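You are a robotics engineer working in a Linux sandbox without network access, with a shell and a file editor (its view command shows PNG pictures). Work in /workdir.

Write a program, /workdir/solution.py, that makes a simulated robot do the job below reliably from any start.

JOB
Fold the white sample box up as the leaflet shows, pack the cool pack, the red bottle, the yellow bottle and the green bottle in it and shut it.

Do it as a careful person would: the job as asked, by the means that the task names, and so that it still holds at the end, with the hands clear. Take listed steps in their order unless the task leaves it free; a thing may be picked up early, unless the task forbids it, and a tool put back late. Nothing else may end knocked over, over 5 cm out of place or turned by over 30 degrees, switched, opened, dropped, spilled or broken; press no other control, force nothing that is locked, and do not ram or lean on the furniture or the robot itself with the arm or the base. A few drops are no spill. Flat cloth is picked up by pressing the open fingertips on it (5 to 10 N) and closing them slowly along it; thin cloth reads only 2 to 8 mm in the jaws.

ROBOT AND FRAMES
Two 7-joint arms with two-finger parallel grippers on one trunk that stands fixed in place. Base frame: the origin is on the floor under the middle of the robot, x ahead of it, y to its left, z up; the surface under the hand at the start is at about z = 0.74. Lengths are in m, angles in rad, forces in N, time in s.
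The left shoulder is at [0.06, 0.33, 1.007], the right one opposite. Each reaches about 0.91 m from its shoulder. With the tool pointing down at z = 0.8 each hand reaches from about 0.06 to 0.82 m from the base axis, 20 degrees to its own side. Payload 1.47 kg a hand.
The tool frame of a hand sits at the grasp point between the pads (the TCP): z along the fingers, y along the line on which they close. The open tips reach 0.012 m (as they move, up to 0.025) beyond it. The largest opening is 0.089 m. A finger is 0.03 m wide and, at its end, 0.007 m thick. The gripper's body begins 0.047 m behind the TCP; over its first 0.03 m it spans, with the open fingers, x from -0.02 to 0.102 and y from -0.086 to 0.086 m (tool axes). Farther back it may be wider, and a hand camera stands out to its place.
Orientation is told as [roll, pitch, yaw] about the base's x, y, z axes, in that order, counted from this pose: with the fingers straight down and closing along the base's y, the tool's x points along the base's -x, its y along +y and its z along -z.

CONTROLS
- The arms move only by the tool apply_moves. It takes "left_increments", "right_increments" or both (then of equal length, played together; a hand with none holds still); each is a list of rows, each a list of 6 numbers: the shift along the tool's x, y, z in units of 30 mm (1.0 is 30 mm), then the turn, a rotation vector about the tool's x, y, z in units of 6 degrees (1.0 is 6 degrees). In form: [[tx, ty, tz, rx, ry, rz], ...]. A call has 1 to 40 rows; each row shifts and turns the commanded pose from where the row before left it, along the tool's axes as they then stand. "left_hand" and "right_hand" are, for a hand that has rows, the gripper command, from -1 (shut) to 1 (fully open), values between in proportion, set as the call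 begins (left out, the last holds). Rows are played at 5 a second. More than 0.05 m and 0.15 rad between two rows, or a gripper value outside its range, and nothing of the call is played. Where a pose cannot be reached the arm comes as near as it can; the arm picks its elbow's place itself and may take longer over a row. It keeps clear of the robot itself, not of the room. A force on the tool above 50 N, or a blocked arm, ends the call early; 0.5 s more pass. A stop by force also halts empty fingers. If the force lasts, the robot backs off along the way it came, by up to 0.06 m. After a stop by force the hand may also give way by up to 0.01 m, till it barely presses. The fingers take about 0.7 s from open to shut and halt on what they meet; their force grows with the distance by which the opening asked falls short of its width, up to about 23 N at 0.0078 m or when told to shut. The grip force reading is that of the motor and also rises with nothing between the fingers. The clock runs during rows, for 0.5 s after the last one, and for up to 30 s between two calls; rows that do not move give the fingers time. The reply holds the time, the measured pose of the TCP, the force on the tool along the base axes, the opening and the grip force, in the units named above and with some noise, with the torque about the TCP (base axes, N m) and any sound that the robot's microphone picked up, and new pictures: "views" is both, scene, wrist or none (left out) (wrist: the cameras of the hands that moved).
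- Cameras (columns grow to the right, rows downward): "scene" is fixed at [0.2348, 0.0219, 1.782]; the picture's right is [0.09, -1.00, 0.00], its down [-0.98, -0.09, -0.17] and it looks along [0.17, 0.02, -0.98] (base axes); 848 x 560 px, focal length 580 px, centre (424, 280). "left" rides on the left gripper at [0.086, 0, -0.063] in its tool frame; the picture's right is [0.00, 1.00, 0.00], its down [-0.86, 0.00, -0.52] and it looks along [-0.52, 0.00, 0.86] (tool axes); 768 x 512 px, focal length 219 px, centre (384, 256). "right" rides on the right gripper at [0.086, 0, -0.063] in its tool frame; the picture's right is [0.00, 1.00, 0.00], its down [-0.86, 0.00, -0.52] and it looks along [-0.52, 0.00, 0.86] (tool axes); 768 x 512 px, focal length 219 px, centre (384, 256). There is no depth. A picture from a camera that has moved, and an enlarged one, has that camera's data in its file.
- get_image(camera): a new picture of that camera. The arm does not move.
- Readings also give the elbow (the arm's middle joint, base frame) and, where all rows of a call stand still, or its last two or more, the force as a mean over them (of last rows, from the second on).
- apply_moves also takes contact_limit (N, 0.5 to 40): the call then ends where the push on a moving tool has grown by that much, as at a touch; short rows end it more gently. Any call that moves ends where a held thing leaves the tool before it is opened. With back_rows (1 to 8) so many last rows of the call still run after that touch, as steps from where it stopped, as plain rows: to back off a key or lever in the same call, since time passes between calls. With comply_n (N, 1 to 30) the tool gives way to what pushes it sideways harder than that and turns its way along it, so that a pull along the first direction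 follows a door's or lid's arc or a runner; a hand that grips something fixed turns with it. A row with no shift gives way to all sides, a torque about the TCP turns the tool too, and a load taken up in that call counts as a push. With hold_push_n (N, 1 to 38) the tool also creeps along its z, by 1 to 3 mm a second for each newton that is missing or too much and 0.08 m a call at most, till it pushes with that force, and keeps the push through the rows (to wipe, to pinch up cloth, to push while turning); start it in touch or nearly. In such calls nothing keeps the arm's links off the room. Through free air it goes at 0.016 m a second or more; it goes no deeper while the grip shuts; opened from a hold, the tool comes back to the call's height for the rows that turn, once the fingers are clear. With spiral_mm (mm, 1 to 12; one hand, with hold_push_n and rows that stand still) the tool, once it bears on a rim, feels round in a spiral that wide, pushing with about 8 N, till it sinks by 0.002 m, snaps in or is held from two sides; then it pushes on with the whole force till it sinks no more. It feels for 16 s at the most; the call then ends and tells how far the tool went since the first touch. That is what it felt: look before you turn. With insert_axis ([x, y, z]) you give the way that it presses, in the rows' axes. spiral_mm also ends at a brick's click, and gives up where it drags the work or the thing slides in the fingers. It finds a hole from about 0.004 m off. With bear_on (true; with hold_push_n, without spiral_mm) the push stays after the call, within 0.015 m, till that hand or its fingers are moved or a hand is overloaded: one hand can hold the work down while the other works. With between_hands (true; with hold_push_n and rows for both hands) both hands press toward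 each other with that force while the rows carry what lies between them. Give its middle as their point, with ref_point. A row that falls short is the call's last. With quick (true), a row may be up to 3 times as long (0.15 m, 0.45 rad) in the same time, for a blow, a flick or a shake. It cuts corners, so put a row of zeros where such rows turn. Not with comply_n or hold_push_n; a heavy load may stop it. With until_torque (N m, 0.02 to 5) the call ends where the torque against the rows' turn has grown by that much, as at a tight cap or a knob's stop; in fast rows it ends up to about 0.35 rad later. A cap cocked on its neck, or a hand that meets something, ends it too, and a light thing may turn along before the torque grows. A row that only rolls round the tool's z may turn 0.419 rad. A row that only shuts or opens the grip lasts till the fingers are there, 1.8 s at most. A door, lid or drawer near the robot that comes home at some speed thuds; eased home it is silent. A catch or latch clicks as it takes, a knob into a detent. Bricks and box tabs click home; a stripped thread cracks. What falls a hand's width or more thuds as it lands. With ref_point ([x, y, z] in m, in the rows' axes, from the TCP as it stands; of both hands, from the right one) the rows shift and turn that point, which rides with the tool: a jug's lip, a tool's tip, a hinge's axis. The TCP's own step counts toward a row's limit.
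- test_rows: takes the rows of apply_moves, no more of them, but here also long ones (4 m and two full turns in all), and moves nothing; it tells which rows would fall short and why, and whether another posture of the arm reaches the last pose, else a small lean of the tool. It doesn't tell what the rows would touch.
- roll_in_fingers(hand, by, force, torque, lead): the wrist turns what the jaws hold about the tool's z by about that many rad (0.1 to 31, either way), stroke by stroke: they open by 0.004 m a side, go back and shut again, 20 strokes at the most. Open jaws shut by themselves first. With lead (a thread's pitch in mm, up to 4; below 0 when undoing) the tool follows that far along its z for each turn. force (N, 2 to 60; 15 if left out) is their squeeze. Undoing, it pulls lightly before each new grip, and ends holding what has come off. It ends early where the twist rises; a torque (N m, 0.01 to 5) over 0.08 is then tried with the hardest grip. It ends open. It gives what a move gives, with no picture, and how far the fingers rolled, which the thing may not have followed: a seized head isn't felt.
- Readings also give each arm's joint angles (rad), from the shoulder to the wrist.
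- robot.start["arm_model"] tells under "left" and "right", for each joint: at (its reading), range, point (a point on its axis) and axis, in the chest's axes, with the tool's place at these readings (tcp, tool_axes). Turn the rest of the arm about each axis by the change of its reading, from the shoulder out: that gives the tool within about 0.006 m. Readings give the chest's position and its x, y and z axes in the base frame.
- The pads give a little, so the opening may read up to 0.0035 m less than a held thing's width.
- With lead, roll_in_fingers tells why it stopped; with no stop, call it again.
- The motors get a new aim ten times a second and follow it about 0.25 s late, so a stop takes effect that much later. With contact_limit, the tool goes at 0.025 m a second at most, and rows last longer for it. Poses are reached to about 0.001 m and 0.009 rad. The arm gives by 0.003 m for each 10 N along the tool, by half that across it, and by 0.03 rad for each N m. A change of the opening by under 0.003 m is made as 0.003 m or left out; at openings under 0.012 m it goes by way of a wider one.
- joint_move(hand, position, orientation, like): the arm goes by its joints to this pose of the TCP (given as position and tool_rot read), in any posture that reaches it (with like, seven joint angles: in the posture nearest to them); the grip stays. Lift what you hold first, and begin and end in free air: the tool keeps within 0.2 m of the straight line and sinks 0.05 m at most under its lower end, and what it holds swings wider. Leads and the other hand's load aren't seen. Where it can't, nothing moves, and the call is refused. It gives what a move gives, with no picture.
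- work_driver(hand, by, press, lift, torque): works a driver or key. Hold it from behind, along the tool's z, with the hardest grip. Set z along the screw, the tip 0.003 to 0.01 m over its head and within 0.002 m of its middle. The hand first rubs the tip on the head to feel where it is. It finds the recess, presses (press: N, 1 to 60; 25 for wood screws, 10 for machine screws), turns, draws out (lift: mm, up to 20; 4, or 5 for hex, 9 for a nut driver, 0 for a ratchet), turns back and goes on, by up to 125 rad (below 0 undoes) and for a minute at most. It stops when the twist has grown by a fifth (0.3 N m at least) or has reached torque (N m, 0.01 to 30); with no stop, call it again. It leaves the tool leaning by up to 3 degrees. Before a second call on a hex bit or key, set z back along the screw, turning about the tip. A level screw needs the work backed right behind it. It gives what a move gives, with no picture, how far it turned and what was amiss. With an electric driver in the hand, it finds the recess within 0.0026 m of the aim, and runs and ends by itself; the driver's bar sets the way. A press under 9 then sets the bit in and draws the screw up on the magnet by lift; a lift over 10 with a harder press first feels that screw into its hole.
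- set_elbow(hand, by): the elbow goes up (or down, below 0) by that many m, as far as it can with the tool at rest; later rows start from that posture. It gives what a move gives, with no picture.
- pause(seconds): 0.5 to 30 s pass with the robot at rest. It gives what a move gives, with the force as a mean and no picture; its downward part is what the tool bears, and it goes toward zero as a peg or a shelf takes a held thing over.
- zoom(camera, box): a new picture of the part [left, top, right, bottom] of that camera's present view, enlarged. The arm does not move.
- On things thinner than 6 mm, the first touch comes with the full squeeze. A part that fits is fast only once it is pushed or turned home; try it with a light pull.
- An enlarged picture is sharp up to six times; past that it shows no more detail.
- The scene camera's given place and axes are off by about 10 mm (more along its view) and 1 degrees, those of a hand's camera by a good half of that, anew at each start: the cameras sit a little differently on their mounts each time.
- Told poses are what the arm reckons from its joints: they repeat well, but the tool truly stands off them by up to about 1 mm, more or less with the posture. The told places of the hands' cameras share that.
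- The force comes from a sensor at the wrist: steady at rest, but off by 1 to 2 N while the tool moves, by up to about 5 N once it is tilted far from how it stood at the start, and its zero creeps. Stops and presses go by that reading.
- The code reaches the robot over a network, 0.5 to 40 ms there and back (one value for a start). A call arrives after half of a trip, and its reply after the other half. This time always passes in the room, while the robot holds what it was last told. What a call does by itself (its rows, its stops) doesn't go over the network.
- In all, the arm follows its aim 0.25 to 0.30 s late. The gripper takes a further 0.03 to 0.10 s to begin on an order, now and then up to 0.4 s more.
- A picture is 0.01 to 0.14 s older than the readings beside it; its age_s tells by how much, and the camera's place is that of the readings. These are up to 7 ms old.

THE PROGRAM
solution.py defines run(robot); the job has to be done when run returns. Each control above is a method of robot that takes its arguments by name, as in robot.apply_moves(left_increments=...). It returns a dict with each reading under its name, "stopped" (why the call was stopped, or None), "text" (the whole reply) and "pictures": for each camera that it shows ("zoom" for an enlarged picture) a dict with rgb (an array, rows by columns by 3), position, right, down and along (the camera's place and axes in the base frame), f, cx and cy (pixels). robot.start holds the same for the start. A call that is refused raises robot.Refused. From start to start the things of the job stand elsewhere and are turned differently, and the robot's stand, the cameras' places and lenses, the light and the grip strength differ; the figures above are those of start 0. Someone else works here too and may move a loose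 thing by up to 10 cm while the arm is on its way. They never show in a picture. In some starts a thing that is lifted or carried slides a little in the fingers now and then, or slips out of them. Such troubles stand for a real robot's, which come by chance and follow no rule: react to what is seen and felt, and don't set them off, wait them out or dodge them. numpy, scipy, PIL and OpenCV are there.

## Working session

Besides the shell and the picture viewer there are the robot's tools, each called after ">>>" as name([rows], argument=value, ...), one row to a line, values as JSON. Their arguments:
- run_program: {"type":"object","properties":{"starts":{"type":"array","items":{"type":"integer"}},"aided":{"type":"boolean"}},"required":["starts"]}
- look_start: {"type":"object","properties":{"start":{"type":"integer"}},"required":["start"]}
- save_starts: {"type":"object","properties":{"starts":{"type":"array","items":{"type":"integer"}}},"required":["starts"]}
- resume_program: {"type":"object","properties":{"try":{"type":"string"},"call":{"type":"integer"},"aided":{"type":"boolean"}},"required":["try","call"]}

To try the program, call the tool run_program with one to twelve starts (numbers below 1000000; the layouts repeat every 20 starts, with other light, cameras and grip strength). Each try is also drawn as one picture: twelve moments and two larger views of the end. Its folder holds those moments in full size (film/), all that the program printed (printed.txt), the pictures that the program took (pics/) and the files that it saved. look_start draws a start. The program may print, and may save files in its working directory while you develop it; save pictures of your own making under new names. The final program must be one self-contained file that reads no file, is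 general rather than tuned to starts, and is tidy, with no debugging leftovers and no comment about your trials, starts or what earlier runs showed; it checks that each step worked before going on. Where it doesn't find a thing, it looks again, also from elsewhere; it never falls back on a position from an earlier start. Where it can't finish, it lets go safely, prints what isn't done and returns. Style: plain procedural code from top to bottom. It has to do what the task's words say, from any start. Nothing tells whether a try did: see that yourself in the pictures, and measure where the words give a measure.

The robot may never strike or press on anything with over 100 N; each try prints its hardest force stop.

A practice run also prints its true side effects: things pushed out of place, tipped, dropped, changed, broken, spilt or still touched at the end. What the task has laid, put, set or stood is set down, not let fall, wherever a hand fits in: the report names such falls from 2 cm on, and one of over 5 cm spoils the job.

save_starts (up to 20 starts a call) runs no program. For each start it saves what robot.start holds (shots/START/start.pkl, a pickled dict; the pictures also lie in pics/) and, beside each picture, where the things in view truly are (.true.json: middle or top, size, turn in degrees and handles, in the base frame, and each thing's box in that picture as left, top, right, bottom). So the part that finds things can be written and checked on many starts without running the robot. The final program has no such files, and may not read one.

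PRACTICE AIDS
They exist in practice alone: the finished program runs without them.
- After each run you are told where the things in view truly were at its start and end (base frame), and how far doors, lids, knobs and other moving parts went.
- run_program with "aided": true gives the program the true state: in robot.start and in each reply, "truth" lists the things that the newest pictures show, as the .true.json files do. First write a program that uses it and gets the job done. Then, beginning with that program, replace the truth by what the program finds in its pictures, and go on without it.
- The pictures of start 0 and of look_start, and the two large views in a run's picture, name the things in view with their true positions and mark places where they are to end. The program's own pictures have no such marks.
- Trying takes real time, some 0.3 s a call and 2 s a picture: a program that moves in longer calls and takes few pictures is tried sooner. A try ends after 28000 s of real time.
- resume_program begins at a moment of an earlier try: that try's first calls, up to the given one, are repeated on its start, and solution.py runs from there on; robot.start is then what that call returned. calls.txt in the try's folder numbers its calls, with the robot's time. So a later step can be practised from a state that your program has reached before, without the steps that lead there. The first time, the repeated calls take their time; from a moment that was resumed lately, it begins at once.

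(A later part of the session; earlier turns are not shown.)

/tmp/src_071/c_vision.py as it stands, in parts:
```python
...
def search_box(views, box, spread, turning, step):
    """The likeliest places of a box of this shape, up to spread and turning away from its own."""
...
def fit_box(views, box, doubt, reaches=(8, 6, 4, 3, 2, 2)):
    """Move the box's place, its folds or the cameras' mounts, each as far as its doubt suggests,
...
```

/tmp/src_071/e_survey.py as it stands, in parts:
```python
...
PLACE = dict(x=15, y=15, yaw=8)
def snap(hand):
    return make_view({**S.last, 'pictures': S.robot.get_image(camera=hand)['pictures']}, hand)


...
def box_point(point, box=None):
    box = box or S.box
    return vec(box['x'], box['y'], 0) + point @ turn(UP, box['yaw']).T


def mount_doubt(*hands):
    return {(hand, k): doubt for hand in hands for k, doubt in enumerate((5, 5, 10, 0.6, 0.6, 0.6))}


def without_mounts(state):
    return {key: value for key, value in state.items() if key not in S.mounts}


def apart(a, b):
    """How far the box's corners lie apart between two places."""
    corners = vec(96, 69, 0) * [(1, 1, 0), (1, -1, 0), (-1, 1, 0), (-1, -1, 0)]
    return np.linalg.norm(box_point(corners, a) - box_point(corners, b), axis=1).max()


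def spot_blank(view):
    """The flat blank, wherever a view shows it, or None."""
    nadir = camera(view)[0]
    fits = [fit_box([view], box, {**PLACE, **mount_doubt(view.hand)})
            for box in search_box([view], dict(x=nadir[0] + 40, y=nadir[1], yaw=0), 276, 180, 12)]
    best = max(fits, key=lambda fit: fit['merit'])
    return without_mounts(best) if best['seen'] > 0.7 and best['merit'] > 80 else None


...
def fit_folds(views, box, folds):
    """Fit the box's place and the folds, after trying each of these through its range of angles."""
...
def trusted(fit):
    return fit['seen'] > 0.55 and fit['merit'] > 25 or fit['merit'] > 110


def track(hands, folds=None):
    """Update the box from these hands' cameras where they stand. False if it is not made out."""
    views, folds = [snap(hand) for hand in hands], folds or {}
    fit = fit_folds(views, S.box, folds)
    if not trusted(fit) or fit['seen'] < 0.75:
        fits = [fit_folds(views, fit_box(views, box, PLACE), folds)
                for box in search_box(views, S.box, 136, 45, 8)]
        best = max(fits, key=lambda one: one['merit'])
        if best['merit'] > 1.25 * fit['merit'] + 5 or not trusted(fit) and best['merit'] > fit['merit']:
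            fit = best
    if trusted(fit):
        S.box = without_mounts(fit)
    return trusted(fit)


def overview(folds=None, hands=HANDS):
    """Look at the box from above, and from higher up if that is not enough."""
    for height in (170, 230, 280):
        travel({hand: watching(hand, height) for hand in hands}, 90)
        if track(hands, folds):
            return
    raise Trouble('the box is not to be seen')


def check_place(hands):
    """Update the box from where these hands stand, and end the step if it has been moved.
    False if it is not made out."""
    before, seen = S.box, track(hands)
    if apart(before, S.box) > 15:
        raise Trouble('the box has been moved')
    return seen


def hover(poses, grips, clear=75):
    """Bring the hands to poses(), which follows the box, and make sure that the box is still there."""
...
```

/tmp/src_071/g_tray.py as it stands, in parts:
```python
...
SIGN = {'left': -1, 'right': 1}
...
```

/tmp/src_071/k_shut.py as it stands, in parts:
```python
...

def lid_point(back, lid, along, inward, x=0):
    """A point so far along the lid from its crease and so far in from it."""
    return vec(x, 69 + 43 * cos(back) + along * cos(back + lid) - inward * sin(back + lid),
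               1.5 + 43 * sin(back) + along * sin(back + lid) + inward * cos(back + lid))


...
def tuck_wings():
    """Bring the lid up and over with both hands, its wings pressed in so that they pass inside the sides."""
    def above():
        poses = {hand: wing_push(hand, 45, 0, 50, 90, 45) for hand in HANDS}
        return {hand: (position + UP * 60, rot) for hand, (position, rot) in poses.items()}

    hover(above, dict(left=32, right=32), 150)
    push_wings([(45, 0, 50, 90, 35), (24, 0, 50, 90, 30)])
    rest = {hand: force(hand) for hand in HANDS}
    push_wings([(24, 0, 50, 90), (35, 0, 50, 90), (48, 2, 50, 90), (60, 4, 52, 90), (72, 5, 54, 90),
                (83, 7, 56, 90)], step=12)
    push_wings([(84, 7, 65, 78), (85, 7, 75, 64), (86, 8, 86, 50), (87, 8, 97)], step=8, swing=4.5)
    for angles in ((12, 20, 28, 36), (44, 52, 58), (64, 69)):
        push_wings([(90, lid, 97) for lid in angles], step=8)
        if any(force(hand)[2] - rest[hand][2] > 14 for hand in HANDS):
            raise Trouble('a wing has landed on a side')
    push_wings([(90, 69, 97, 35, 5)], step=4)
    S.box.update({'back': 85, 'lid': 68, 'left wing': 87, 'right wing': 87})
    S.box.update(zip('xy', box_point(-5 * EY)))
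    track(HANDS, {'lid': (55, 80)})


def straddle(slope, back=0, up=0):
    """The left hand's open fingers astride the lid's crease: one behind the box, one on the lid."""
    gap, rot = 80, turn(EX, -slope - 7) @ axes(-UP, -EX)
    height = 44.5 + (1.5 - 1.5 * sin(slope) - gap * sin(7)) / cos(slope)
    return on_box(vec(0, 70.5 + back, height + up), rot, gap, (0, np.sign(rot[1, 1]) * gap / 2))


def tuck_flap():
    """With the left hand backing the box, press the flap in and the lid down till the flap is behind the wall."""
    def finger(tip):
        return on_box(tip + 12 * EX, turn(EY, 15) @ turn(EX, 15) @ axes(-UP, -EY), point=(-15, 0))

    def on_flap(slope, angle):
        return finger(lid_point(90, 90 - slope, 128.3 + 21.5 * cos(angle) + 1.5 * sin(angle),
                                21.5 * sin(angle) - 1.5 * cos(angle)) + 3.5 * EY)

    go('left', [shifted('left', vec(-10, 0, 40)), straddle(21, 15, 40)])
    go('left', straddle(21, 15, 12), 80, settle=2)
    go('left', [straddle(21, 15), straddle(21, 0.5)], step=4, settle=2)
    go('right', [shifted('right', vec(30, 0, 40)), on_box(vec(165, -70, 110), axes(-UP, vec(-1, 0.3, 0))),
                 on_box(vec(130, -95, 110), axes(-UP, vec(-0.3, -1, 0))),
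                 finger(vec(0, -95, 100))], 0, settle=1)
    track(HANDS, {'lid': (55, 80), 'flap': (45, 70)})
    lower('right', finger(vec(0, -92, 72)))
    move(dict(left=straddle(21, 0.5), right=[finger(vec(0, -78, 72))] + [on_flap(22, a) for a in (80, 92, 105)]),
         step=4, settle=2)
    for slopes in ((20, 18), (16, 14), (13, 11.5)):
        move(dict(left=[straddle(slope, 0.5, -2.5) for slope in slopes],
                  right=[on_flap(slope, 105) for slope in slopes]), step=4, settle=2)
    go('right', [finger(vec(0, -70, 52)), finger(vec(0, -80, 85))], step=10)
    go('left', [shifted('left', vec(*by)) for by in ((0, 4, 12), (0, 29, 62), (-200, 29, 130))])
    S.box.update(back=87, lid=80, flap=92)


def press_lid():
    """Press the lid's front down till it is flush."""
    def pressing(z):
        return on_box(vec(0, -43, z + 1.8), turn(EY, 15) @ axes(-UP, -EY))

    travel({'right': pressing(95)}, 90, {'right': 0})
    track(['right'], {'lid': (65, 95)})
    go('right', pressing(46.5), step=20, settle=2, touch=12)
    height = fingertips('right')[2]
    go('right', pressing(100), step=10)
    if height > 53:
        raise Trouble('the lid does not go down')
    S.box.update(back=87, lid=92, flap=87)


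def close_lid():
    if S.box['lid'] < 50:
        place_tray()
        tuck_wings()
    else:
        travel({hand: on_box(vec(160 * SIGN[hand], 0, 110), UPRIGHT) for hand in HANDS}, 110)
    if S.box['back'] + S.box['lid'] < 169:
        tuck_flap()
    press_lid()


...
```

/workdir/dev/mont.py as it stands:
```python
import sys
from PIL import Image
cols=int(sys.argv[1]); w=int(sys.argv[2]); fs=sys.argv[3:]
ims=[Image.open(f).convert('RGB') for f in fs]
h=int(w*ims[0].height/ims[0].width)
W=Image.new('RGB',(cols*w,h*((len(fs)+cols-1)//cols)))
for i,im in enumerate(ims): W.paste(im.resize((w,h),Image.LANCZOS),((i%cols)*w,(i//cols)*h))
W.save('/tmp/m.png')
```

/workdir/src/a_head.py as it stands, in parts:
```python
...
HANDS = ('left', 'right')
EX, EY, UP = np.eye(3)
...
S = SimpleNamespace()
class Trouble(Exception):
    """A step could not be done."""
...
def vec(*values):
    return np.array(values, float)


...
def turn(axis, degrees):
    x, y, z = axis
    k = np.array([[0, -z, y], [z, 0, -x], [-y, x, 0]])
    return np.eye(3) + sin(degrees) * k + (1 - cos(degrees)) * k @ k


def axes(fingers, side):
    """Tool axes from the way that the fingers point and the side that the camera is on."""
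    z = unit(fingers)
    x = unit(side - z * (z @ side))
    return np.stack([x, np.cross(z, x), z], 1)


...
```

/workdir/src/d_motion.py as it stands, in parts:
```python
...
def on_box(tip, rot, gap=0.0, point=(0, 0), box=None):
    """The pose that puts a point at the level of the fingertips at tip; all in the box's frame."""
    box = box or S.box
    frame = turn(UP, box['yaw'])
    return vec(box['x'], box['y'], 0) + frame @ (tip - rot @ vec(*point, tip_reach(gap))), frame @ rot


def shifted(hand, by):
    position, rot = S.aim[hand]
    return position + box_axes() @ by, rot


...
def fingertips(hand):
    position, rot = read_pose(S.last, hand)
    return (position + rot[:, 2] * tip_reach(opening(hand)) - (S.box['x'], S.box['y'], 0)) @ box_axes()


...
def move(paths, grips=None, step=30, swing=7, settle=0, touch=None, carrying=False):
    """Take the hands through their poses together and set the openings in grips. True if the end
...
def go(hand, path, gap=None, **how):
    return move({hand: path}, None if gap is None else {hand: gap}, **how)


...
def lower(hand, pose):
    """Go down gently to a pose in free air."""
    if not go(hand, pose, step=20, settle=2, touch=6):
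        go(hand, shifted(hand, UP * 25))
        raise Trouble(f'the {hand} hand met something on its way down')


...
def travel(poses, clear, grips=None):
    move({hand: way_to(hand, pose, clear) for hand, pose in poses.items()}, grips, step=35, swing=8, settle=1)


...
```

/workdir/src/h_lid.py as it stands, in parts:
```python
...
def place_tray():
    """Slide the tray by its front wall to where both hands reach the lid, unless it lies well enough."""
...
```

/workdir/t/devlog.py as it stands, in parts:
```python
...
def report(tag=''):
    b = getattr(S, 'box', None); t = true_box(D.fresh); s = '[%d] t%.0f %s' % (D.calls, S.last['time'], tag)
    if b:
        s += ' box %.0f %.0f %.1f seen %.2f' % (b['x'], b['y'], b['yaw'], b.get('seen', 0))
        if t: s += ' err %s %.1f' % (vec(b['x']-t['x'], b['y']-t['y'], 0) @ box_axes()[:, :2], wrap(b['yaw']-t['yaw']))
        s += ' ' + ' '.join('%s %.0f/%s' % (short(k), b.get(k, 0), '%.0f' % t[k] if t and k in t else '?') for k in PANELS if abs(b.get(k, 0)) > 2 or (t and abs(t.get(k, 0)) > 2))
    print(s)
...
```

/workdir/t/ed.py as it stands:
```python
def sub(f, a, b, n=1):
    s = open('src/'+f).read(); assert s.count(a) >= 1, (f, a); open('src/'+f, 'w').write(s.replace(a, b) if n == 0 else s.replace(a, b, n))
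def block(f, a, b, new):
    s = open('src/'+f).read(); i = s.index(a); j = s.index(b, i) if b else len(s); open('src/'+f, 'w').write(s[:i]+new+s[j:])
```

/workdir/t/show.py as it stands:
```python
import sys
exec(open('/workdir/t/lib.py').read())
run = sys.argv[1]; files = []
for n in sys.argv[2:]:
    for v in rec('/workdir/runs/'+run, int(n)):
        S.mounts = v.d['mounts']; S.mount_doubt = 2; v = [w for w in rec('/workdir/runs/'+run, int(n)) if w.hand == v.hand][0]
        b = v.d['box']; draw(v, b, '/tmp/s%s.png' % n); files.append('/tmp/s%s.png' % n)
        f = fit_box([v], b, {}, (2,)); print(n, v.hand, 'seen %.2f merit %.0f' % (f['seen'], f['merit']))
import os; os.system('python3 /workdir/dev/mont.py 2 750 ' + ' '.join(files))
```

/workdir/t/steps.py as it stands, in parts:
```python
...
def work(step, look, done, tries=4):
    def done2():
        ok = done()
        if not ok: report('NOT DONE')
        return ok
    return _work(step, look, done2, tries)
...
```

```bash
cd /workdir; python3 - <<'E'
import sys; sys.path.insert(0,'t')
from ed import *
block('e_survey.py', "def track(", "def overview(", '''def best_of(fits):
    return max(fits, key=lambda fit: fit['merit'])


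def track(hands, folds=None, shapes=({},)):
    """Update the box from these hands' cameras where they stand, trying each of the shapes that it
    may have. False if it is not made out."""
    views, folds = [snap(hand) for hand in hands], folds or {}
    boxes = [{**S.box, **shape} for shape in shapes]
    fit = best_of(fit_folds(views, box, folds) for box in boxes)
    if not trusted(fit) or fit['seen'] < 0.75:
        found = best_of(fit_folds(views, fit_box(views, place, PLACE), folds)
                        for box in boxes for place in search_box(views, box, 136, 45, 8))
        if found['merit'] > (1.25 * fit['merit'] + 5 if trusted(fit) else fit['merit']):
            fit = found
    if trusted(fit):
        S.box = without_mounts(fit)
    return trusted(fit)


''')
sub('e_survey.py', '''    fits = [fit_box([view], box, {**PLACE, **mount_doubt(view.hand)})
            for box in search_box([view], dict(x=nadir[0] + 40, y=nadir[1], yaw=0), 276, 180, 12)]
    best = max(fits, key=lambda fit: fit['merit'])
''', '''    best = best_of(fit_box([view], box, {**PLACE, **mount_doubt(view.hand)})
                   for box in search_box([view], dict(x=nadir[0] + 40, y=nadir[1], yaw=0), 276, 180, 12))
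''')
s=open('src/e_survey.py').read()
b='''def best_of(fits):
    return max(fits, key=lambda fit: fit['merit'])


'''
s=s.replace(b,'').replace('def spot_blank(', b+'def spot_blank('); open('src/e_survey.py','w').write(s)
sub('e_survey.py', 'def check_place(hands):', 'def check_place(hands, limit=15):')
sub('e_survey.py', 'if apart(before, S.box) > 15:', 'if apart(before, S.box) > limit:')
sub('k_shut.py', '''def lid_point(''', '''LID_SHAPES = [{'back': back, 'lid': lid, 'flap': flap, 'left wing': wing, 'right wing': wing}
              for back, lid, flap, wing in ((42, 15, 55, 52), (89, 67, 55, 87), (87, 81, 92, 87),
                                            (87, 86, 48, 87), (87, 92, 87, 87))]


def over_lid(z):
    """The right hand's shut fingers at this height over the lid's front, its camera before the box."""
    return on_box(vec(0, -43, z + 1.8), turn(EY, 15) @ axes(-UP, -EY))


def look_at_lid():
    """See from before and from above the box how far the lid, its wings and its flap have come."""
    for height in (140, 180, 220):
        travel(dict(left=on_box(vec(-165, 30, height + 20), axes(vec(0.2, 0.2, -1), EY)), right=over_lid(height)),
               125, dict(left=0, right=0))
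        if track(HANDS, {'lid': (-5, 95)}, LID_SHAPES):
            return
    raise Trouble('the box is not to be seen')


def lid_point(''')
sub('k_shut.py', '''    hover(above, dict(left=32''', '''    place_tray()
    hover(above, dict(left=32''')
sub('k_shut.py', '''    S.box.update({'back': 85, 'lid': 68, 'left wing': 87, 'right wing': 87})
    S.box.update(zip('xy', box_point(-5 * EY)))
    track(HANDS, {'lid': (55, 80)})
''', '''    move({hand: shifted(hand, vec(30 * SIGN[hand], 0, 45)) for hand in HANDS})
    S.box.update(zip('xy', box_point(-5 * EY)))
''')
block('k_shut.py', "    go('left', [shifted('left', vec(-10", "    lower('right', finger", '''    if S.box['back'] + S.box['lid'] > 168:
        raise Trouble('the flap lies over the front wall')
    travel({'right': finger(vec(0, -95, 100))}, 125)
    travel({'left': straddle(21, 15, 40)}, 125, {'left': 80})
    go('left', straddle(21, 15, 12), settle=2)
    go('left', [straddle(21, 15), straddle(21, 0.5)], step=4, settle=2)
    check_place(HANDS, 7)
''')
block('k_shut.py', "    S.box.update(back=87, lid=80, flap=92)", None, '''

def press_lid():
    """Press the lid's front down till it is flush."""
    go('right', over_lid(85))
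    go('right', over_lid(46.5), step=20, settle=2, touch=8)
    height = fingertips('right')[2]
    go('right', over_lid(100), step=10)
    if height > 51.5:
        raise Trouble('the lid does not go down')


def shut():
    work(tuck_wings, look_at_lid, lambda: S.box['lid'] > 55)
    work(tuck_flap, look_at_lid, lambda: S.box['flap'] > 72)
    work(press_lid, look_at_lid, lambda: S.box['flap'] > 72 and S.box['back'] + S.box['lid'] > 175)
''')
E
cat >> t/steps.py <<'E'
_look_at_lid = look_at_lid
def look_at_lid():
    t0 = _time.process_time(); _look_at_lid(); report('LID %.0fs m%.0f' % (_time.process_time()-t0, S.box['merit']))
E
sed -n '/^def tuck_flap/,/^def press_lid/p' src/k_shut.py; EXTRA=t/nopeek.py ./go.sh 072_start104:packed
```

```text
def tuck_flap():
    """With the left hand backing the box, press the flap in and the lid down till the flap is behind the wall."""
    def finger(tip):
        return on_box(tip + 12 * EX, turn(EY, 15) @ turn(EX, 15) @ axes(-UP, -EY), point=(-15, 0))

    def on_flap(slope, angle):
        return finger(lid_point(90, 90 - slope, 128.3 + 21.5 * cos(angle) + 1.5 * sin(angle),
                                21.5 * sin(angle) - 1.5 * cos(angle)) + 3.5 * EY)

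    if S.box['back'] + S.box['lid'] > 168:
        raise Trouble('the flap lies over the front wall')
    travel({'right': finger(vec(0, -95, 100))}, 125)
    travel({'left': straddle(21, 15, 40)}, 125, {'left': 80})
    go('left', straddle(21, 15, 12), settle=2)
    go('left', [straddle(21, 15), straddle(21, 0.5)], step=4, settle=2)
    check_place(HANDS, 7)
    lower('right', finger(vec(0, -92, 72)))
    move(dict(left=straddle(21, 0.5), right=[finger(vec(0, -78, 72))] + [on_flap(22, a) for a in (80, 92, 105)]),
         step=4, settle=2)
    for slopes in ((20, 18), (16, 14), (13, 11.5)):
        move(dict(left=[straddle(slope, 0.5, -2.5) for slope in slopes],
                  right=[on_flap(slope, 105) for slope in slopes]), step=4, settle=2)
    go('right', [finger(vec(0, -70, 52)), finger(vec(0, -80, 85))], step=10)
    go('left', [shifted('left', vec(*by)) for by in ((0, 4, 12), (0, 29, 62), (-200, 29, 130))])


def press_lid():
1966 solution.py
```

>>> resume_program(try="072_start104", call=396, aided=true)

```text
start 104: the program ran to its end; ended at 963 s after 100 calls; force stops 0; side effects: none; picture: runs/074_start104/film.png
truly, at the start (base frame, m): white sample box middle [0.469, 0.205, 0.741], turned 98.0 degrees; cool pack middle [0.482, -0.045, 0.758], turned 44.0 degrees; white sample box inside top [0.467, 0.205, 0.743], turned 98.0 degrees; red bottle middle [0.441, -0.167, 0.763], turned 44.0 degrees; yellow bottle middle [0.4, -0.123, 0.763], turned 44.0 degrees; green bottle middle [0.358, -0.08, 0.763], turned 44.0 degrees; white sample box right side middle [0.453, 0.323, 0.741], turned to 0.0 degrees (shut 90.0, open 0.0); white sample box front wall middle [0.559, 0.217, 0.741], turned to -0.0 degrees (shut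 90.0, open 0.0); white sample box back wall middle [0.379, 0.194, 0.741], turned to -0.0 degrees (shut 90.0, open 0.0); white sample box right front ear middle [0.545, 0.335, 0.741], turned to -0.0 degrees (shut 90.0, open 0.0); white sample board middle [0.438, -0.086, 0.744], turned 44.0 degrees; white sample box wall top middle [0.583, 0.221, 0.741], turned to -0.0 degrees (shut 90.0, open 0.0); white sample box right back ear middle [0.364, 0.311, 0.741], turned to 0.0 degrees (shut 90.0, open 0.0); white sample box inner wall middle [0.607, 0.224, 0.741], turned to 0.0 degrees (shut 90.0, open 0.0); white sample box left side middle [0.484, 0.088, 0.741], turned to 0.0 degrees (shut 90.0, open 0.0); white sample box left front ear middle [0.576, 0.101, 0.741], turned to -0.0 degrees (shut 90.0, open 0.0)
truly, at the end (base frame, m): white sample box lid flap middle [0.324, 0.249, 0.801], turned to 87.4 degrees (shut 90.0, open 0.0); white sample box lid middle [0.391, 0.248, 0.801], turned to 79.5 degrees (shut 90.0, open 0.0); white sample box wall top middle [0.314, 0.249, 0.785], turned to 86.6 degrees (shut 90.0, open 0.0); white sample box inner wall middle [0.318, 0.249, 0.764], turned to 92.4 degrees (shut 90.0, open 0.0); white sample box front wall middle [0.311, 0.249, 0.763], turned to 89.3 degrees (shut 90.0, open 0.0); white sample box left lid wing middle [0.386, 0.341, 0.786], turned to 86.8 degrees (shut 90.0, open 0.0); white sample box right side middle [0.378, 0.151, 0.763], turned to 89.2 degrees (shut 90.0, open 0.0); white sample box left side middle [0.382, 0.345, 0.763], turned to 88.9 degrees (shut 90.0, open 0.0); white sample box back wall middle [0.451, 0.246, 0.763], turned to 85.4 degrees (shut 90.0, open 0.0); white sample box left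 back ear middle [0.448, 0.319, 0.763], turned to 89.1 degrees (shut 90.0, open 0.0); white sample board middle [0.438, -0.086, 0.744], turned 44.0 degrees
truly, parts that move: white sample box right side turns from 90 (shut) to 0 (open) degrees: 0 at the start, 0 to 89.4 on the way, 89.2 at the end; white sample box front wall turns from 90 (shut) to 0 (open) degrees: -0 at the start, -0 to 89.3 on the way, 89.3 at the end; white sample box back wall turns from 90 (shut) to 0 (open) degrees: -0 at the start, -0 to 90.6 on the way, 85.4 at the end; white sample box right front ear turns from 90 (shut) to 0 (open) degrees: -0 at the start, -0 to -0 on the way, -0 at the end; white sample box wall top turns from 90 (shut) to 0 (open) degrees: -0 at the start, -0 to 86.6 on the way, 86.6 at the end; white sample box right back ear turns from 90 (shut) to 0 (open) degrees: 0 at the start, 0 to 90.1 on the way, 89.2 at the end; white sample box inner wall turns from 90 (shut) to 0 (open) degrees: 0 at the start, 0 to 92.4 on the way, 92.4 at the end; white sample box left side turns from 90 (shut) to 0 (open) degrees: 0 at the start, 0 to 88.9 on the way, 88.9 at the end
FAILED in shut 494 <run_path>.Trouble: the lid does not go down
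```

```bash
cd /workdir; cut -c1-250 runs/074*/log.txt;  sed -E 's/<[a-z_]+:[0-9]+//g' runs/074*/trace.txt | cut -c1-150 | tail -32
```

```text
[410] t795 LID 3s m277 box 402 244 -90.4 seen 0.81 err [ 1.  -0.1] 0.3 front 90/89 top 84/87 inner 95/92 back 89/89 lid 63/63 flap 55/54 ls 89/89 lfe 90/? lbe 91/90 lw 87/86 rs 89/89 rfe 90/? rbe 90/? rw 87/87
[416] TROUBLE the box has been moved
[421] t818 LID 3s m275 box 395 244 -90.6 seen 0.85 err [ 1.  -0.4] 0.3 front 90/89 top 84/87 inner 95/92 back 89/91 lid 66/65 flap 53/54 ls 89/89 lfe 90/? lbe 91/90 lw 87/86 rs 89/89 rfe 90/? rbe 90/? rw 87/87
[421] t818 NOT DONE box 395 244 -90.6 seen 0.85 err [ 1.  -0.4] 0.3 front 90/89 top 84/87 inner 95/92 back 89/91 lid 66/65 flap 53/54 ls 89/89 lfe 90/? lbe 91/90 lw 87/86 rs 89/89 rfe 90/? rbe 90/? rw 87/87
[427] TROUBLE the box has been moved
[432] t840 LID 3s m275 box 387 245 -90.8 seen 0.84 err [ 0.6 -0.2] 0.1 front 90/89 top 84/87 inner 95/92 back 90/91 lid 66/65 flap 54/54 ls 89/89 lfe 90/? lbe 91/? lw 88/86 rs 89/89 rfe 90/? rbe 90/90 rw 87/87
[432] t840 NOT DONE box 387 245 -90.8 seen 0.84 err [ 0.6 -0.2] 0.1 front 90/89 top 84/87 inner 95/92 back 90/91 lid 66/65 flap 54/54 ls 89/89 lfe 90/? lbe 91/? lw 88/86 rs 89/89 rfe 90/? rbe 90/90 rw 87/87
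   [445] STOP stopped in row 4 (left hand): the held thing left the tool; the commanded pose is now the 
[449] t874 LID 3s m282 box 381 245 -91.1 seen 0.82 err [0.3 0.1] 0.1 front 90/89 top 84/87 inner 95/92 back 84/83 lid 69/69 flap 42/42 ls 89/89 lfe 90/? lbe 91/? lw 86/86 rs 89/89 rfe 90/? rbe 90/89 rw 87/87
[449] t874 NOT DONE box 381 245 -91.1 seen 0.82 err [0.3 0.1] 0.1 front 90/89 top 84/87 inner 95/92 back 84/83 lid 69/69 flap 42/42 ls 89/89 lfe 90/? lbe 91/? lw 86/86 rs 89/89 rfe 90/? rbe 90/89 rw 87/87
   [462] STOP stopped in row 3 (left hand): the held thing left the tool; the commanded pose is now the 
[466] t908 LID 17s m230 box 379 245 -90.9 seen 0.74 err [ 0.6 -0.4] 0.0 front 90/89 top 84/87 inner 95/92 back 85/86 lid 80/79 flap 89/88 ls 89/89 lfe 90/? lbe 91/89 lw 87/87 rs 89/89 rfe 90/? rbe 90/? rw 87/87
   [468] STOP stopped in row 1 (right hand): the force on the tool changed by as much as was asked; the 
[469] TROUBLE the lid does not go down
[473] t932 LID 3s m252 box 379 246 -90.9 seen 0.83 err [ 0.8 -0.3] 0.1 front 90/89 top 84/87 inner 95/92 back 85/85 lid 80/80 flap 83/87 ls 89/89 lfe 90/? lbe 91/? lw 87/87 rs 89/89 rfe 90/? rbe 90/89 rw 87/87
[473] t932 NOT DONE box 379 246 -90.9 seen 0.83 err [ 0.8 -0.3] 0.1 front 90/89 top 84/87 inner 95/92 back 85/85 lid 80/80 flap 83/87 ls 89/89 lfe 90/? lbe 91/? lw 87/87 rs 89/89 rfe 90/? rbe 90/89 rw 87/87
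   [475] STOP stopped in row 1 (right hand): the force on the tool changed by as much as was asked; the 
[476] TROUBLE the lid does not go down
[480] t942 LID 3s m243 box 380 246 -90.9 seen 0.78 err [ 0.5 -0.4] 0.2 front 90/89 top 84/87 inner 95/92 back 84/85 lid 81/80 flap 83/87 ls 89/89 lfe 90/? lbe 91/? lw 87/87 rs 89/89 rfe 90/? rbe 90/89 rw 87/87
[480] t942 NOT DONE box 380 246 -90.9 seen 0.78 err [ 0.5 -0.4] 0.2 front 90/89 top 84/87 inner 95/92 back 84/85 lid 81/80 flap 83/87 ls 89/89 lfe 90/? lbe 91/? lw 87/87 rs 89/89 rfe 90/? rbe 90/89 rw 87/87
   [482] STOP stopped in row 1 (right hand): the force on the tool changed by as much as was asked; the 
[483] TROUBLE the lid does not go down
[487] t951 LID 3s m259 box 380 247 -91.0 seen 0.86 err [ 0.6 -0.3] 0.1 front 90/89 top 84/87 inner 95/92 back 84/85 lid 81/80 flap 82/87 ls 89/89 lfe 90/? lbe 91/? lw 87/87 rs 89/89 rfe 90/? rbe 90/89 rw 87/87
[487] t951 NOT DONE box 380 247 -91.0 seen 0.86 err [ 0.6 -0.3] 0.1 front 90/89 top 84/87 inner 95/92 back 84/85 lid 81/80 flap 82/87 ls 89/89 lfe 90/? lbe 91/? lw 87/87 rs 89/89 rfe 90/? rbe 90/89 rw 87/87
   [489] STOP stopped in row 1 (right hand): the force on the tool changed by as much as was asked; the 
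[490] TROUBLE the lid does not go down
[494] t960 LID 3s m260 box 380 247 -91.1 seen 0.86 err [ 0.5 -0.3] 0.1 front 90/89 top 84/87 inner 95/92 back 84/85 lid 81/80 flap 82/87 ls 89/89 lfe 90/? lbe 91/? lw 87/87 rs 89/89 rfe 90/? rbe 90/89 rw 87/87
[494] t960 NOT DONE box 380 247 -91.1 seen 0.86 err [ 0.5 -0.3] 0.1 front 90/89 top 84/87 inner 95/92 back 84/85 lid 81/80 flap 82/87 ls 89/89 lfe 90/? lbe 91/? lw 87/87 rs 89/89 rfe 90/? rbe 90/89 rw 87/87
Traceback (most recent call last):
  File "solution.py", line 1895, in stages
    f(); report(n); save(n)
    ~^^
  File "solution.py", line 1800, in shut
    work(press_lid, look_at_lid, lambda: S.box['flap'] > 72 and S.box['back'] + S.box['lid'] > 175)
    ~~~~^^^^^^^^^^^^^^^^^^^^^^^^^^^^^^^^^^^^^^^^^^^^^^^^^^^^^^^^^^^^^^^^^^^^^^^^^^^^^^^^^^^^^^^^^^^
  File "solution.py", line 1954, in work
    return _work(step, look, done2, tries)
  File "solution.py", line 628, in work
    raise Trouble(reason)
<run_path>.Trouble: the lid does not go down

[496] t960 failed box 380 247 -91.1 seen 0.86 err [ 0.5 -0.3] 0.1 front 90/89 top 84/87 inner 95/92 back 84/85 lid 81/80 flap 82/87 ls 89/89 lfe 90/? lbe 91/? lw 87/87 rs 89/89 rfe 90/? rbe 90/89 rw 87/87
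465 track:743 left true [-0.5 -1.7] 0.2 front 89 top 87 inner 92 back 86 lid 79 flap 88 ls 89 lw 87 rs 89 rw 87
466 track:743 right true [-0.5 -1.7] 0.2 front 89 top 87 inner 92 back 86 lid 79 flap 88 ls 89 lbe 89 lw 87 rs 89 rw 87
467 press_lid:1789 | R2 tip[  0.4 -43.3  86.8] F[0.1 0.9 0.5] g0.0
468 press_lid:1790 | R4 tip[ -0.7 -43.3  79.3] F[-0.3  0.7  2.2] g0.0 STOP
469 press_lid:1792 | R3 tip[  1.7 -43.2 101.1] F[-0.4  0.5  0.3] g0.0
470 let_go:613 | L5 tip[-174.3   22.9  207.8] F[ 0.3 -0.4 -0.6] g0.0 | R5 tip[ 13.8 -43.6 149.9] F[-0.4  0.5  0.4] g0.0
471 travel:589 | L5 tip[-165.5   29.1  159.5] F[ 0.4 -0.2 -0.7] g0.0 | R5 tip[  1.2 -43.2 141. ] F[-0.3  0.6  0.4] g0.0
472 track:743 left true [-1.2  0.8] -0.1 front 89 top 87 inner 92 back 85 lid 80 flap 87 ls 89 lw 87 rs 89 rbe 89 rw 87
473 track:743 right true [-1.2  0.8] -0.1 front 89 top 87 inner 92 back 85 lid 80 flap 87 ls 89 lw 87 rs 89 rbe 89 rw 87
474 press_lid:1789 | R2 tip[  1.1 -42.7  86.6] F[-0.4  0.7  0.5] g0.0
475 press_lid:1790 | R4 tip[  0.4 -42.9  79.5] F[-0.6  0.5  2. ] g0.0 STOP
476 press_lid:1792 | R3 tip[  1.4 -43.3 101.3] F[-0.5  0.5  0.4] g0.0
477 let_go:613 | L5 tip[-174.8   18.8  207.8] F[ 0.4 -0.3 -0.6] g0.0 | R5 tip[ 13.8 -43.1 149.4] F[-0.4  0.8  0.4] g0.0
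478 travel:589 | L5 tip[-165.2   29.5  160. ] F[ 0.3 -0.1 -0.7] g0.0 | R5 tip[  0.6 -43.2 141.1] F[-0.3  0.5  0.2] g0.0
479 track:743 left true [-1.2  0.5] -0.2 front 89 top 87 inner 92 back 85 lid 80 flap 87 ls 89 lw 87 rs 89 rbe 89 rw 87
480 track:743 right true [-1.2  0.5] -0.2 front 89 top 87 inner 92 back 85 lid 80 flap 87 ls 89 lw 87 rs 89 rbe 89 rw 87
481 press_lid:1789 | R2 tip[  1.1 -43.2  86.3] F[-0.5  0.6  1. ] g0.0
482 press_lid:1790 | R4 tip[ -0.4 -42.6  79.5] F[-0.2  0.7  1.8] g0.0 STOP
483 press_lid:1792 | R3 tip[  0.8 -43.7 101.5] F[-0.2  0.5  0.3] g0.0
484 let_go:613 | L5 tip[-174.5   19.9  207.8] F[ 0.4 -0.6 -0.5] g0.0 | R5 tip[ 14.1 -43.6 149.8] F[-0.4  0.4  0.1] g0.0
485 travel:589 | L5 tip[-164.7   30.4  160.3] F[ 0.3 -0.1 -0.4] g0.0 | R5 tip[  0.8 -43.4 141.2] F[-0.3  0.6  0.1] g0.0
486 track:743 left true [-1.1  0.4] -0.3 front 89 top 87 inner 92 back 85 lid 80 flap 87 ls 89 lw 87 rs 89 rbe 89 rw 87
487 track:743 right true [-1.1  0.4] -0.3 front 89 top 87 inner 92 back 85 lid 80 flap 87 ls 89 lw 87 rs 89 rbe 89 rw 87
488 press_lid:1789 | R2 tip[  0.7 -44.1  86.6] F[-0.4  0.4  0.5] g0.0
489 press_lid:1790 | R4 tip[  0.  -43.9  79.5] F[-0.2  0.4  1.8] g0.0 STOP
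490 press_lid:1792 | R3 tip[  0.9 -43.1 101.4] F[-0.6  0.5  0.1] g0.0
491 let_go:613 | L5 tip[-174.2   19.8  208.9] F[ 0.5 -0.4 -0.4] g0.0 | R5 tip[ 13.6 -42.9 149.7] F[-0.3  0.4  0.2] g0.0
492 travel:589 | L5 tip[-164.7   30.   159.7] F[ 0.4  0.  -0.5] g0.0 | R5 tip[  0.5 -43.3 141.4] F[-0.4  0.6  0.3] g0.0
493 track:743 left true [-0.8  0.3] -0.1 front 89 top 87 inner 92 back 85 lid 80 flap 87 ls 89 lw 87 rs 89 rbe 89 rw 87
494 track:743 right true [-0.8  0.3] -0.1 front 89 top 87 inner 92 back 85 lid 80 flap 87 ls 89 lw 87 rs 89 rbe 89 rw 87
495  left true [-0.5  0.3] -0.1 front 89 top 87 inner 92 back 85 lid 80 flap 87 ls 89 lw 87 rs 89 rbe 89 rw 87
496  right true [-0.5  0.3] -0.1 front 89 top 87 inner 92 back 85 lid 80 flap 87 ls 89 lw 87 rs 89 rbe 89 rw 87
```

```bash
cd /workdir; sed -E 's/<[a-z_]+:[0-9]+//g' runs/074*/trace.txt | cut -c1-150 | sed -n '10,68p'; python3 t/show.py 074_start104 409 410 448 449 465 466
```

```text
406 push_wings:1729 | L4 tip[-90.1  -9.5  66.3] F[ 0.5 -0.6  2.4] g31.2 | R4 tip[ 89.9 -10.   65.1] F[ 1.9  0.1 -0.1] g32.4
407 tuck_wings:1750 | L2 tip[-119.8   -9.4  111.1] F[ 1.  -0.7 -0.1] g30.5 | R2 tip[119.6  -9.5 110.4] F[-0.4  0.6  0.6] g31.9
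408 travel:589 | L31 tip[-164.8   30.3  160. ] F[ 0.4 -0.4 -0.7] g0.0 | R31 tip[  0.  -42.9 142.6] F[-0.5  0.6  0.6] g0.0
409 track:743 left true [-0.6 -2.3] 0.6 front 89 top 87 inner 92 back 89 lid 63 flap 54 ls 89 lbe 90 lw 86 rs 89 rw 87
410 track:743 right true [-0.6 -2.3] 0.6 front 89 top 87 inner 92 back 89 lid 63 flap 54 ls 89 lbe 90 lw 86 rs 89 rw 87
411 travel:589 | R7 tip[  11.  -110.5   97.2] F[-0.5  0.6  0.7] g0.0
412 travel:589 | L18 tip[-0.  50.7 93.7] F[ 0.9 -0.5  1.3] g79.7
413 tuck_flap:1774 | L3 tip[ 0.1 50.3 65.8] F[ 0.7 -0.7  0.9] g79.7
414 tuck_flap:1775 | L9 tip[ 0.1 36.6 55.2] F[1.3 1.1 3.5] g80.4
415 track:743 left true [-0.8 -6.4] -0.4 front 89 top 87 inner 92 back 91 lid 64 flap 54 lbe 90 lw 86 rs 89 rbe 90 rw 87
416 track:743 right true [-0.8 -6.4] -0.4 front 89 top 87 back 91 lid 64 flap 54 lbe 90 lw 86 rs 89 rbe 90 rw 87
417 let_go:608 | L4 tip[-0.5 44.8 57. ] F[ 0.9 -0.3  1.6] g88.8
418 let_go:613 | L7 tip[ -0.5  68.  139.7] F[ 0.8 -0.9  1. ] g88.8 | R7 tip[  24.  -116.2  143.3] F[-0.5  0.6  0.7] g0.0
419 travel:589 | L17 tip[-164.5   30.6  160.3] F[ 0.2 -0.5 -0.7] g0.0 | R17 tip[  0.4 -43.4 142.1] F[-0.3  0.6  0.4] g0.0
420 track:743 left true [-1.1 -0. ] -0.3 front 89 top 87 inner 92 back 91 lid 65 flap 54 ls 89 lw 86 rs 89 rw 87
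421 track:743 right true [-1.1 -0. ] -0.3 front 89 top 87 inner 92 back 91 lid 65 flap 54 ls 89 lbe 90 lw 86 rs 89 rw 87
422 travel:589 | R7 tip[  11.2 -109.7   96.7] F[-0.4  0.4  0.5] g0.0
423 travel:589 | L18 tip[-0.1 50.5 93.9] F[ 0.8 -0.8  1.1] g79.7
424 tuck_flap:1774 | L3 tip[-0.2 50.5 65.6] F[ 0.8 -0.6  1. ] g79.7
425 tuck_flap:1775 | L9 tip[-0.3 36.3 54.4] F[0.8 0.9 3.3] g80.4
426 track:743 left true [-0.9 -7.8] -0.3 front 89 top 87 back 91 lid 65 flap 54 ls 89 lbe 90 lw 86 rs 89 rbe 90 rw 87
427 track:743 right true [-0.8 -7.7] -0.3 front 89 top 87 back 91 lid 65 flap 54 lbe 90 lw 86 rs 89 rbe 90 rw 87
428 let_go:608 | L4 tip[-0.3 46.2 57.1] F[ 0.8 -0.4  1.6] g88.8
429 let_go:613 | L7 tip[  0.5  69.3 139.4] F[ 0.7 -0.7  1. ] g88.8 | R7 tip[  24.3 -114.7  142.9] F[-0.5  0.5  0.5] g0.0
430 travel:589 | L17 tip[-164.9   30.6  160.3] F[ 0.3 -0.6 -0.7] g0.0 | R17 tip[  0.7 -43.4 141.9] F[-0.3  0.3  0.5] g0.0
431 track:743 left true [-0.8  0.4] -0.2 front 89 top 87 inner 92 back 91 lid 65 flap 54 ls 89 lw 86 rs 89 rw 87
432 track:743 right true [-0.8  0.4] -0.2 front 89 top 87 inner 92 back 91 lid 65 flap 54 ls 89 lw 86 rs 89 rbe 90 rw 87
433 travel:589 | R7 tip[  11.9 -109.7   95.8] F[-0.2  0.8  0.6] g0.0
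434 travel:589 | L18 tip[-0.  51.  94.1] F[ 0.8 -0.7  1.3] g79.9
435 tuck_flap:1774 | L3 tip[ 0.1 50.6 66.2] F[ 0.9 -0.5  0.8] g79.9
436 tuck_flap:1775 | L9 tip[-0.1 37.1 55.1] F[0.8 1.  3.4] g80.4
437 track:743 left true [-0.9 -4.2] -0.4 front 89 top 87 back 91 lid 66 flap 54 ls 89 lbe 90 lw 86 rs 89 rbe 90 rw 87
438 track:743 right true [-0.9 -4.2] -0.4 front 89 top 87 back 91 lid 66 flap 54 lbe 90 lw 86 rs 89 rbe 90 rw 87
439 lower:540 | R4 tip[  11.5 -106.5   68.4] F[-0.5  0.7  0.5] g0.0
440 tuck_flap:1778 | L15 tip[ 0.6 39.4 59.8] F[-0.1  2.9  9.3] g83.3 | R15 tip[ 11.2 -69.4  64.2] F[-0.  -4.4  0.5] g0.0
441 tuck_flap:1781 | L6 tip[ 0.8 38.1 57. ] F[-0.7  0.2 14.5] g83.3 | R6 tip[ 11.5 -70.6  55.8] F[-1.1 -3.7  0.6] g0.0
442 tuck_flap:1781 | L6 tip[ 0.5 36.7 54.2] F[-0.9  0.3 12.4] g83.3 | R6 tip[ 11.5 -71.5  46.6] F[ 0.1 -3.3  0.5] g0.0
443 tuck_flap:1781 | L4 tip[ 1.2 37.  52.2] F[ 0.2  1.6 11.7] g82.8 | R4 tip[ 11.4 -71.3  45.2] F[ 1.  -3.5  1.7] g0.0
444 tuck_flap:1783 | L0 tip[ 1.1 37.  51.1] F[1.6 3.8 7. ] g82.8 | R6 tip[ 11.8 -96.7  79.9] F[-0.6 -2.4  0.3] g0.0
445 tuck_flap:1784 | L11 tip[ -1.9  61.8 108.5] F[ 0.4 -0.5  0.8] g79.2 STOP
446 tuck_flap:1784 | L8 tip[-200.    62.   176.1] F[ 0.9 -0.5  1. ] g79.2 | R8 tip[ 10.8 -94.7  80.7] F[-0.2  0.6  0.6] g0.0
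447 travel:589 | L16 tip[-165.5   29.9  160.5] F[ 0.5 -0.4 -0.7] g0.0 | R16 tip[  0.8 -43.1 141.7] F[-0.4  0.6  0.6] g0.0
448 track:743 left true [-0.9 -1.7] 0.1 front 89 top 87 inner 92 back 83 lid 69 flap 42 ls 89 lw 86 rs 89 rw 87
449 track:743 right true [-0.9 -1.7] 0.1 front 89 top 87 inner 92 back 83 lid 69 flap 42 ls 89 lw 86 rs 89 rbe 89 rw 87
450 travel:589 | R7 tip[  11.8 -109.8   96.7] F[-0.3  0.5  0.4] g0.0
451 travel:589 | L18 tip[ 0.1 49.5 94.5] F[ 0.7 -0.7  1.5] g79.9
452 tuck_flap:1774 | L3 tip[ 0.1 49.9 66.6] F[ 0.8 -0.4  0.9] g79.9
453 tuck_flap:1775 | L9 tip[-0.1 36.1 54.9] F[0.7 0.6 2.4] g79.9
454 track:743 left true [-0.6 -2.1] 0.3 front 89 top 87 inner 92 back 88 lid 70 flap 42 lbe 89 lw 87 rs 89 rbe 89 rw 87
455 track:743 right true [-0.6 -2.1] 0.3 front 89 top 87 back 88 lid 70 flap 42 lbe 89 lw 87 rs 89 rbe 89 rw 87
456 lower:540 | R4 tip[  11.4 -107.1   68.1] F[-0.3  0.7  0.6] g0.0
457 tuck_flap:1778 | L15 tip[-0. 40. 61.] F[ 1.1  3.6 12. ] g83.3 | R15 tip[ 12.  -71.4  62.8] F[-0.5 -5.8  0.5] g0.0
458 tuck_flap:1781 | L6 tip[ 0.1 38.8 58.3] F[ 0.6  1.  16.6] g83.3 | R6 tip[ 12.  -72.3  54.1] F[-0.7 -4.5 -0.2] g0.0
459 tuck_flap:1781 | L6 tip[-0.1 37.3 56.2] F[ 0.3  0.8 15.4] g83.3 | R6 tip[ 12.  -72.2  45.3] F[-1.1 -4.3  0.6] g0.0
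460 tuck_flap:1781 | L4 tip[-0.  36.8 56.1] F[-0.4  0.1 18.6] g84.0 | R4 tip[ 12.  -72.1  44.3] F[ 2.6 -4.7  1.5] g0.0
461 tuck_flap:1783 | L0 tip[-0.  36.2 51.4] F[1.1 2.4 7.5] g81.6 | R6 tip[ 11.9 -95.2  80.6] F[-0.3  0.8  0.4] g0.0
462 tuck_flap:1784 | L11 tip[-0.1 55.9 96.7] F[ 0.6 -0.3  0.6] g79.2 STOP
463 tuck_flap:1784 | L9 tip[-200.1   61.8  176.1] F[ 0.7 -0.7  0.6] g79.2 | R9 tip[ 10.7 -95.2  81.7] F[-0.5  0.4  0.3] g0.0
464 travel:589 | L16 tip[-164.7   30.3  160.1] F[ 0.4 -0.2 -0.6] g0.0 | R16 tip[  0.3 -43.4 142.2] F[-0.4  0.4  0.4] g0.0
409 left seen 0.27 merit -13
410 right seen 0.15 merit -43
448 left seen 0.31 merit 3
449 right seen 0.10 merit -47
465 left seen 0.17 merit -33
466 right seen 0.14 merit -44
```

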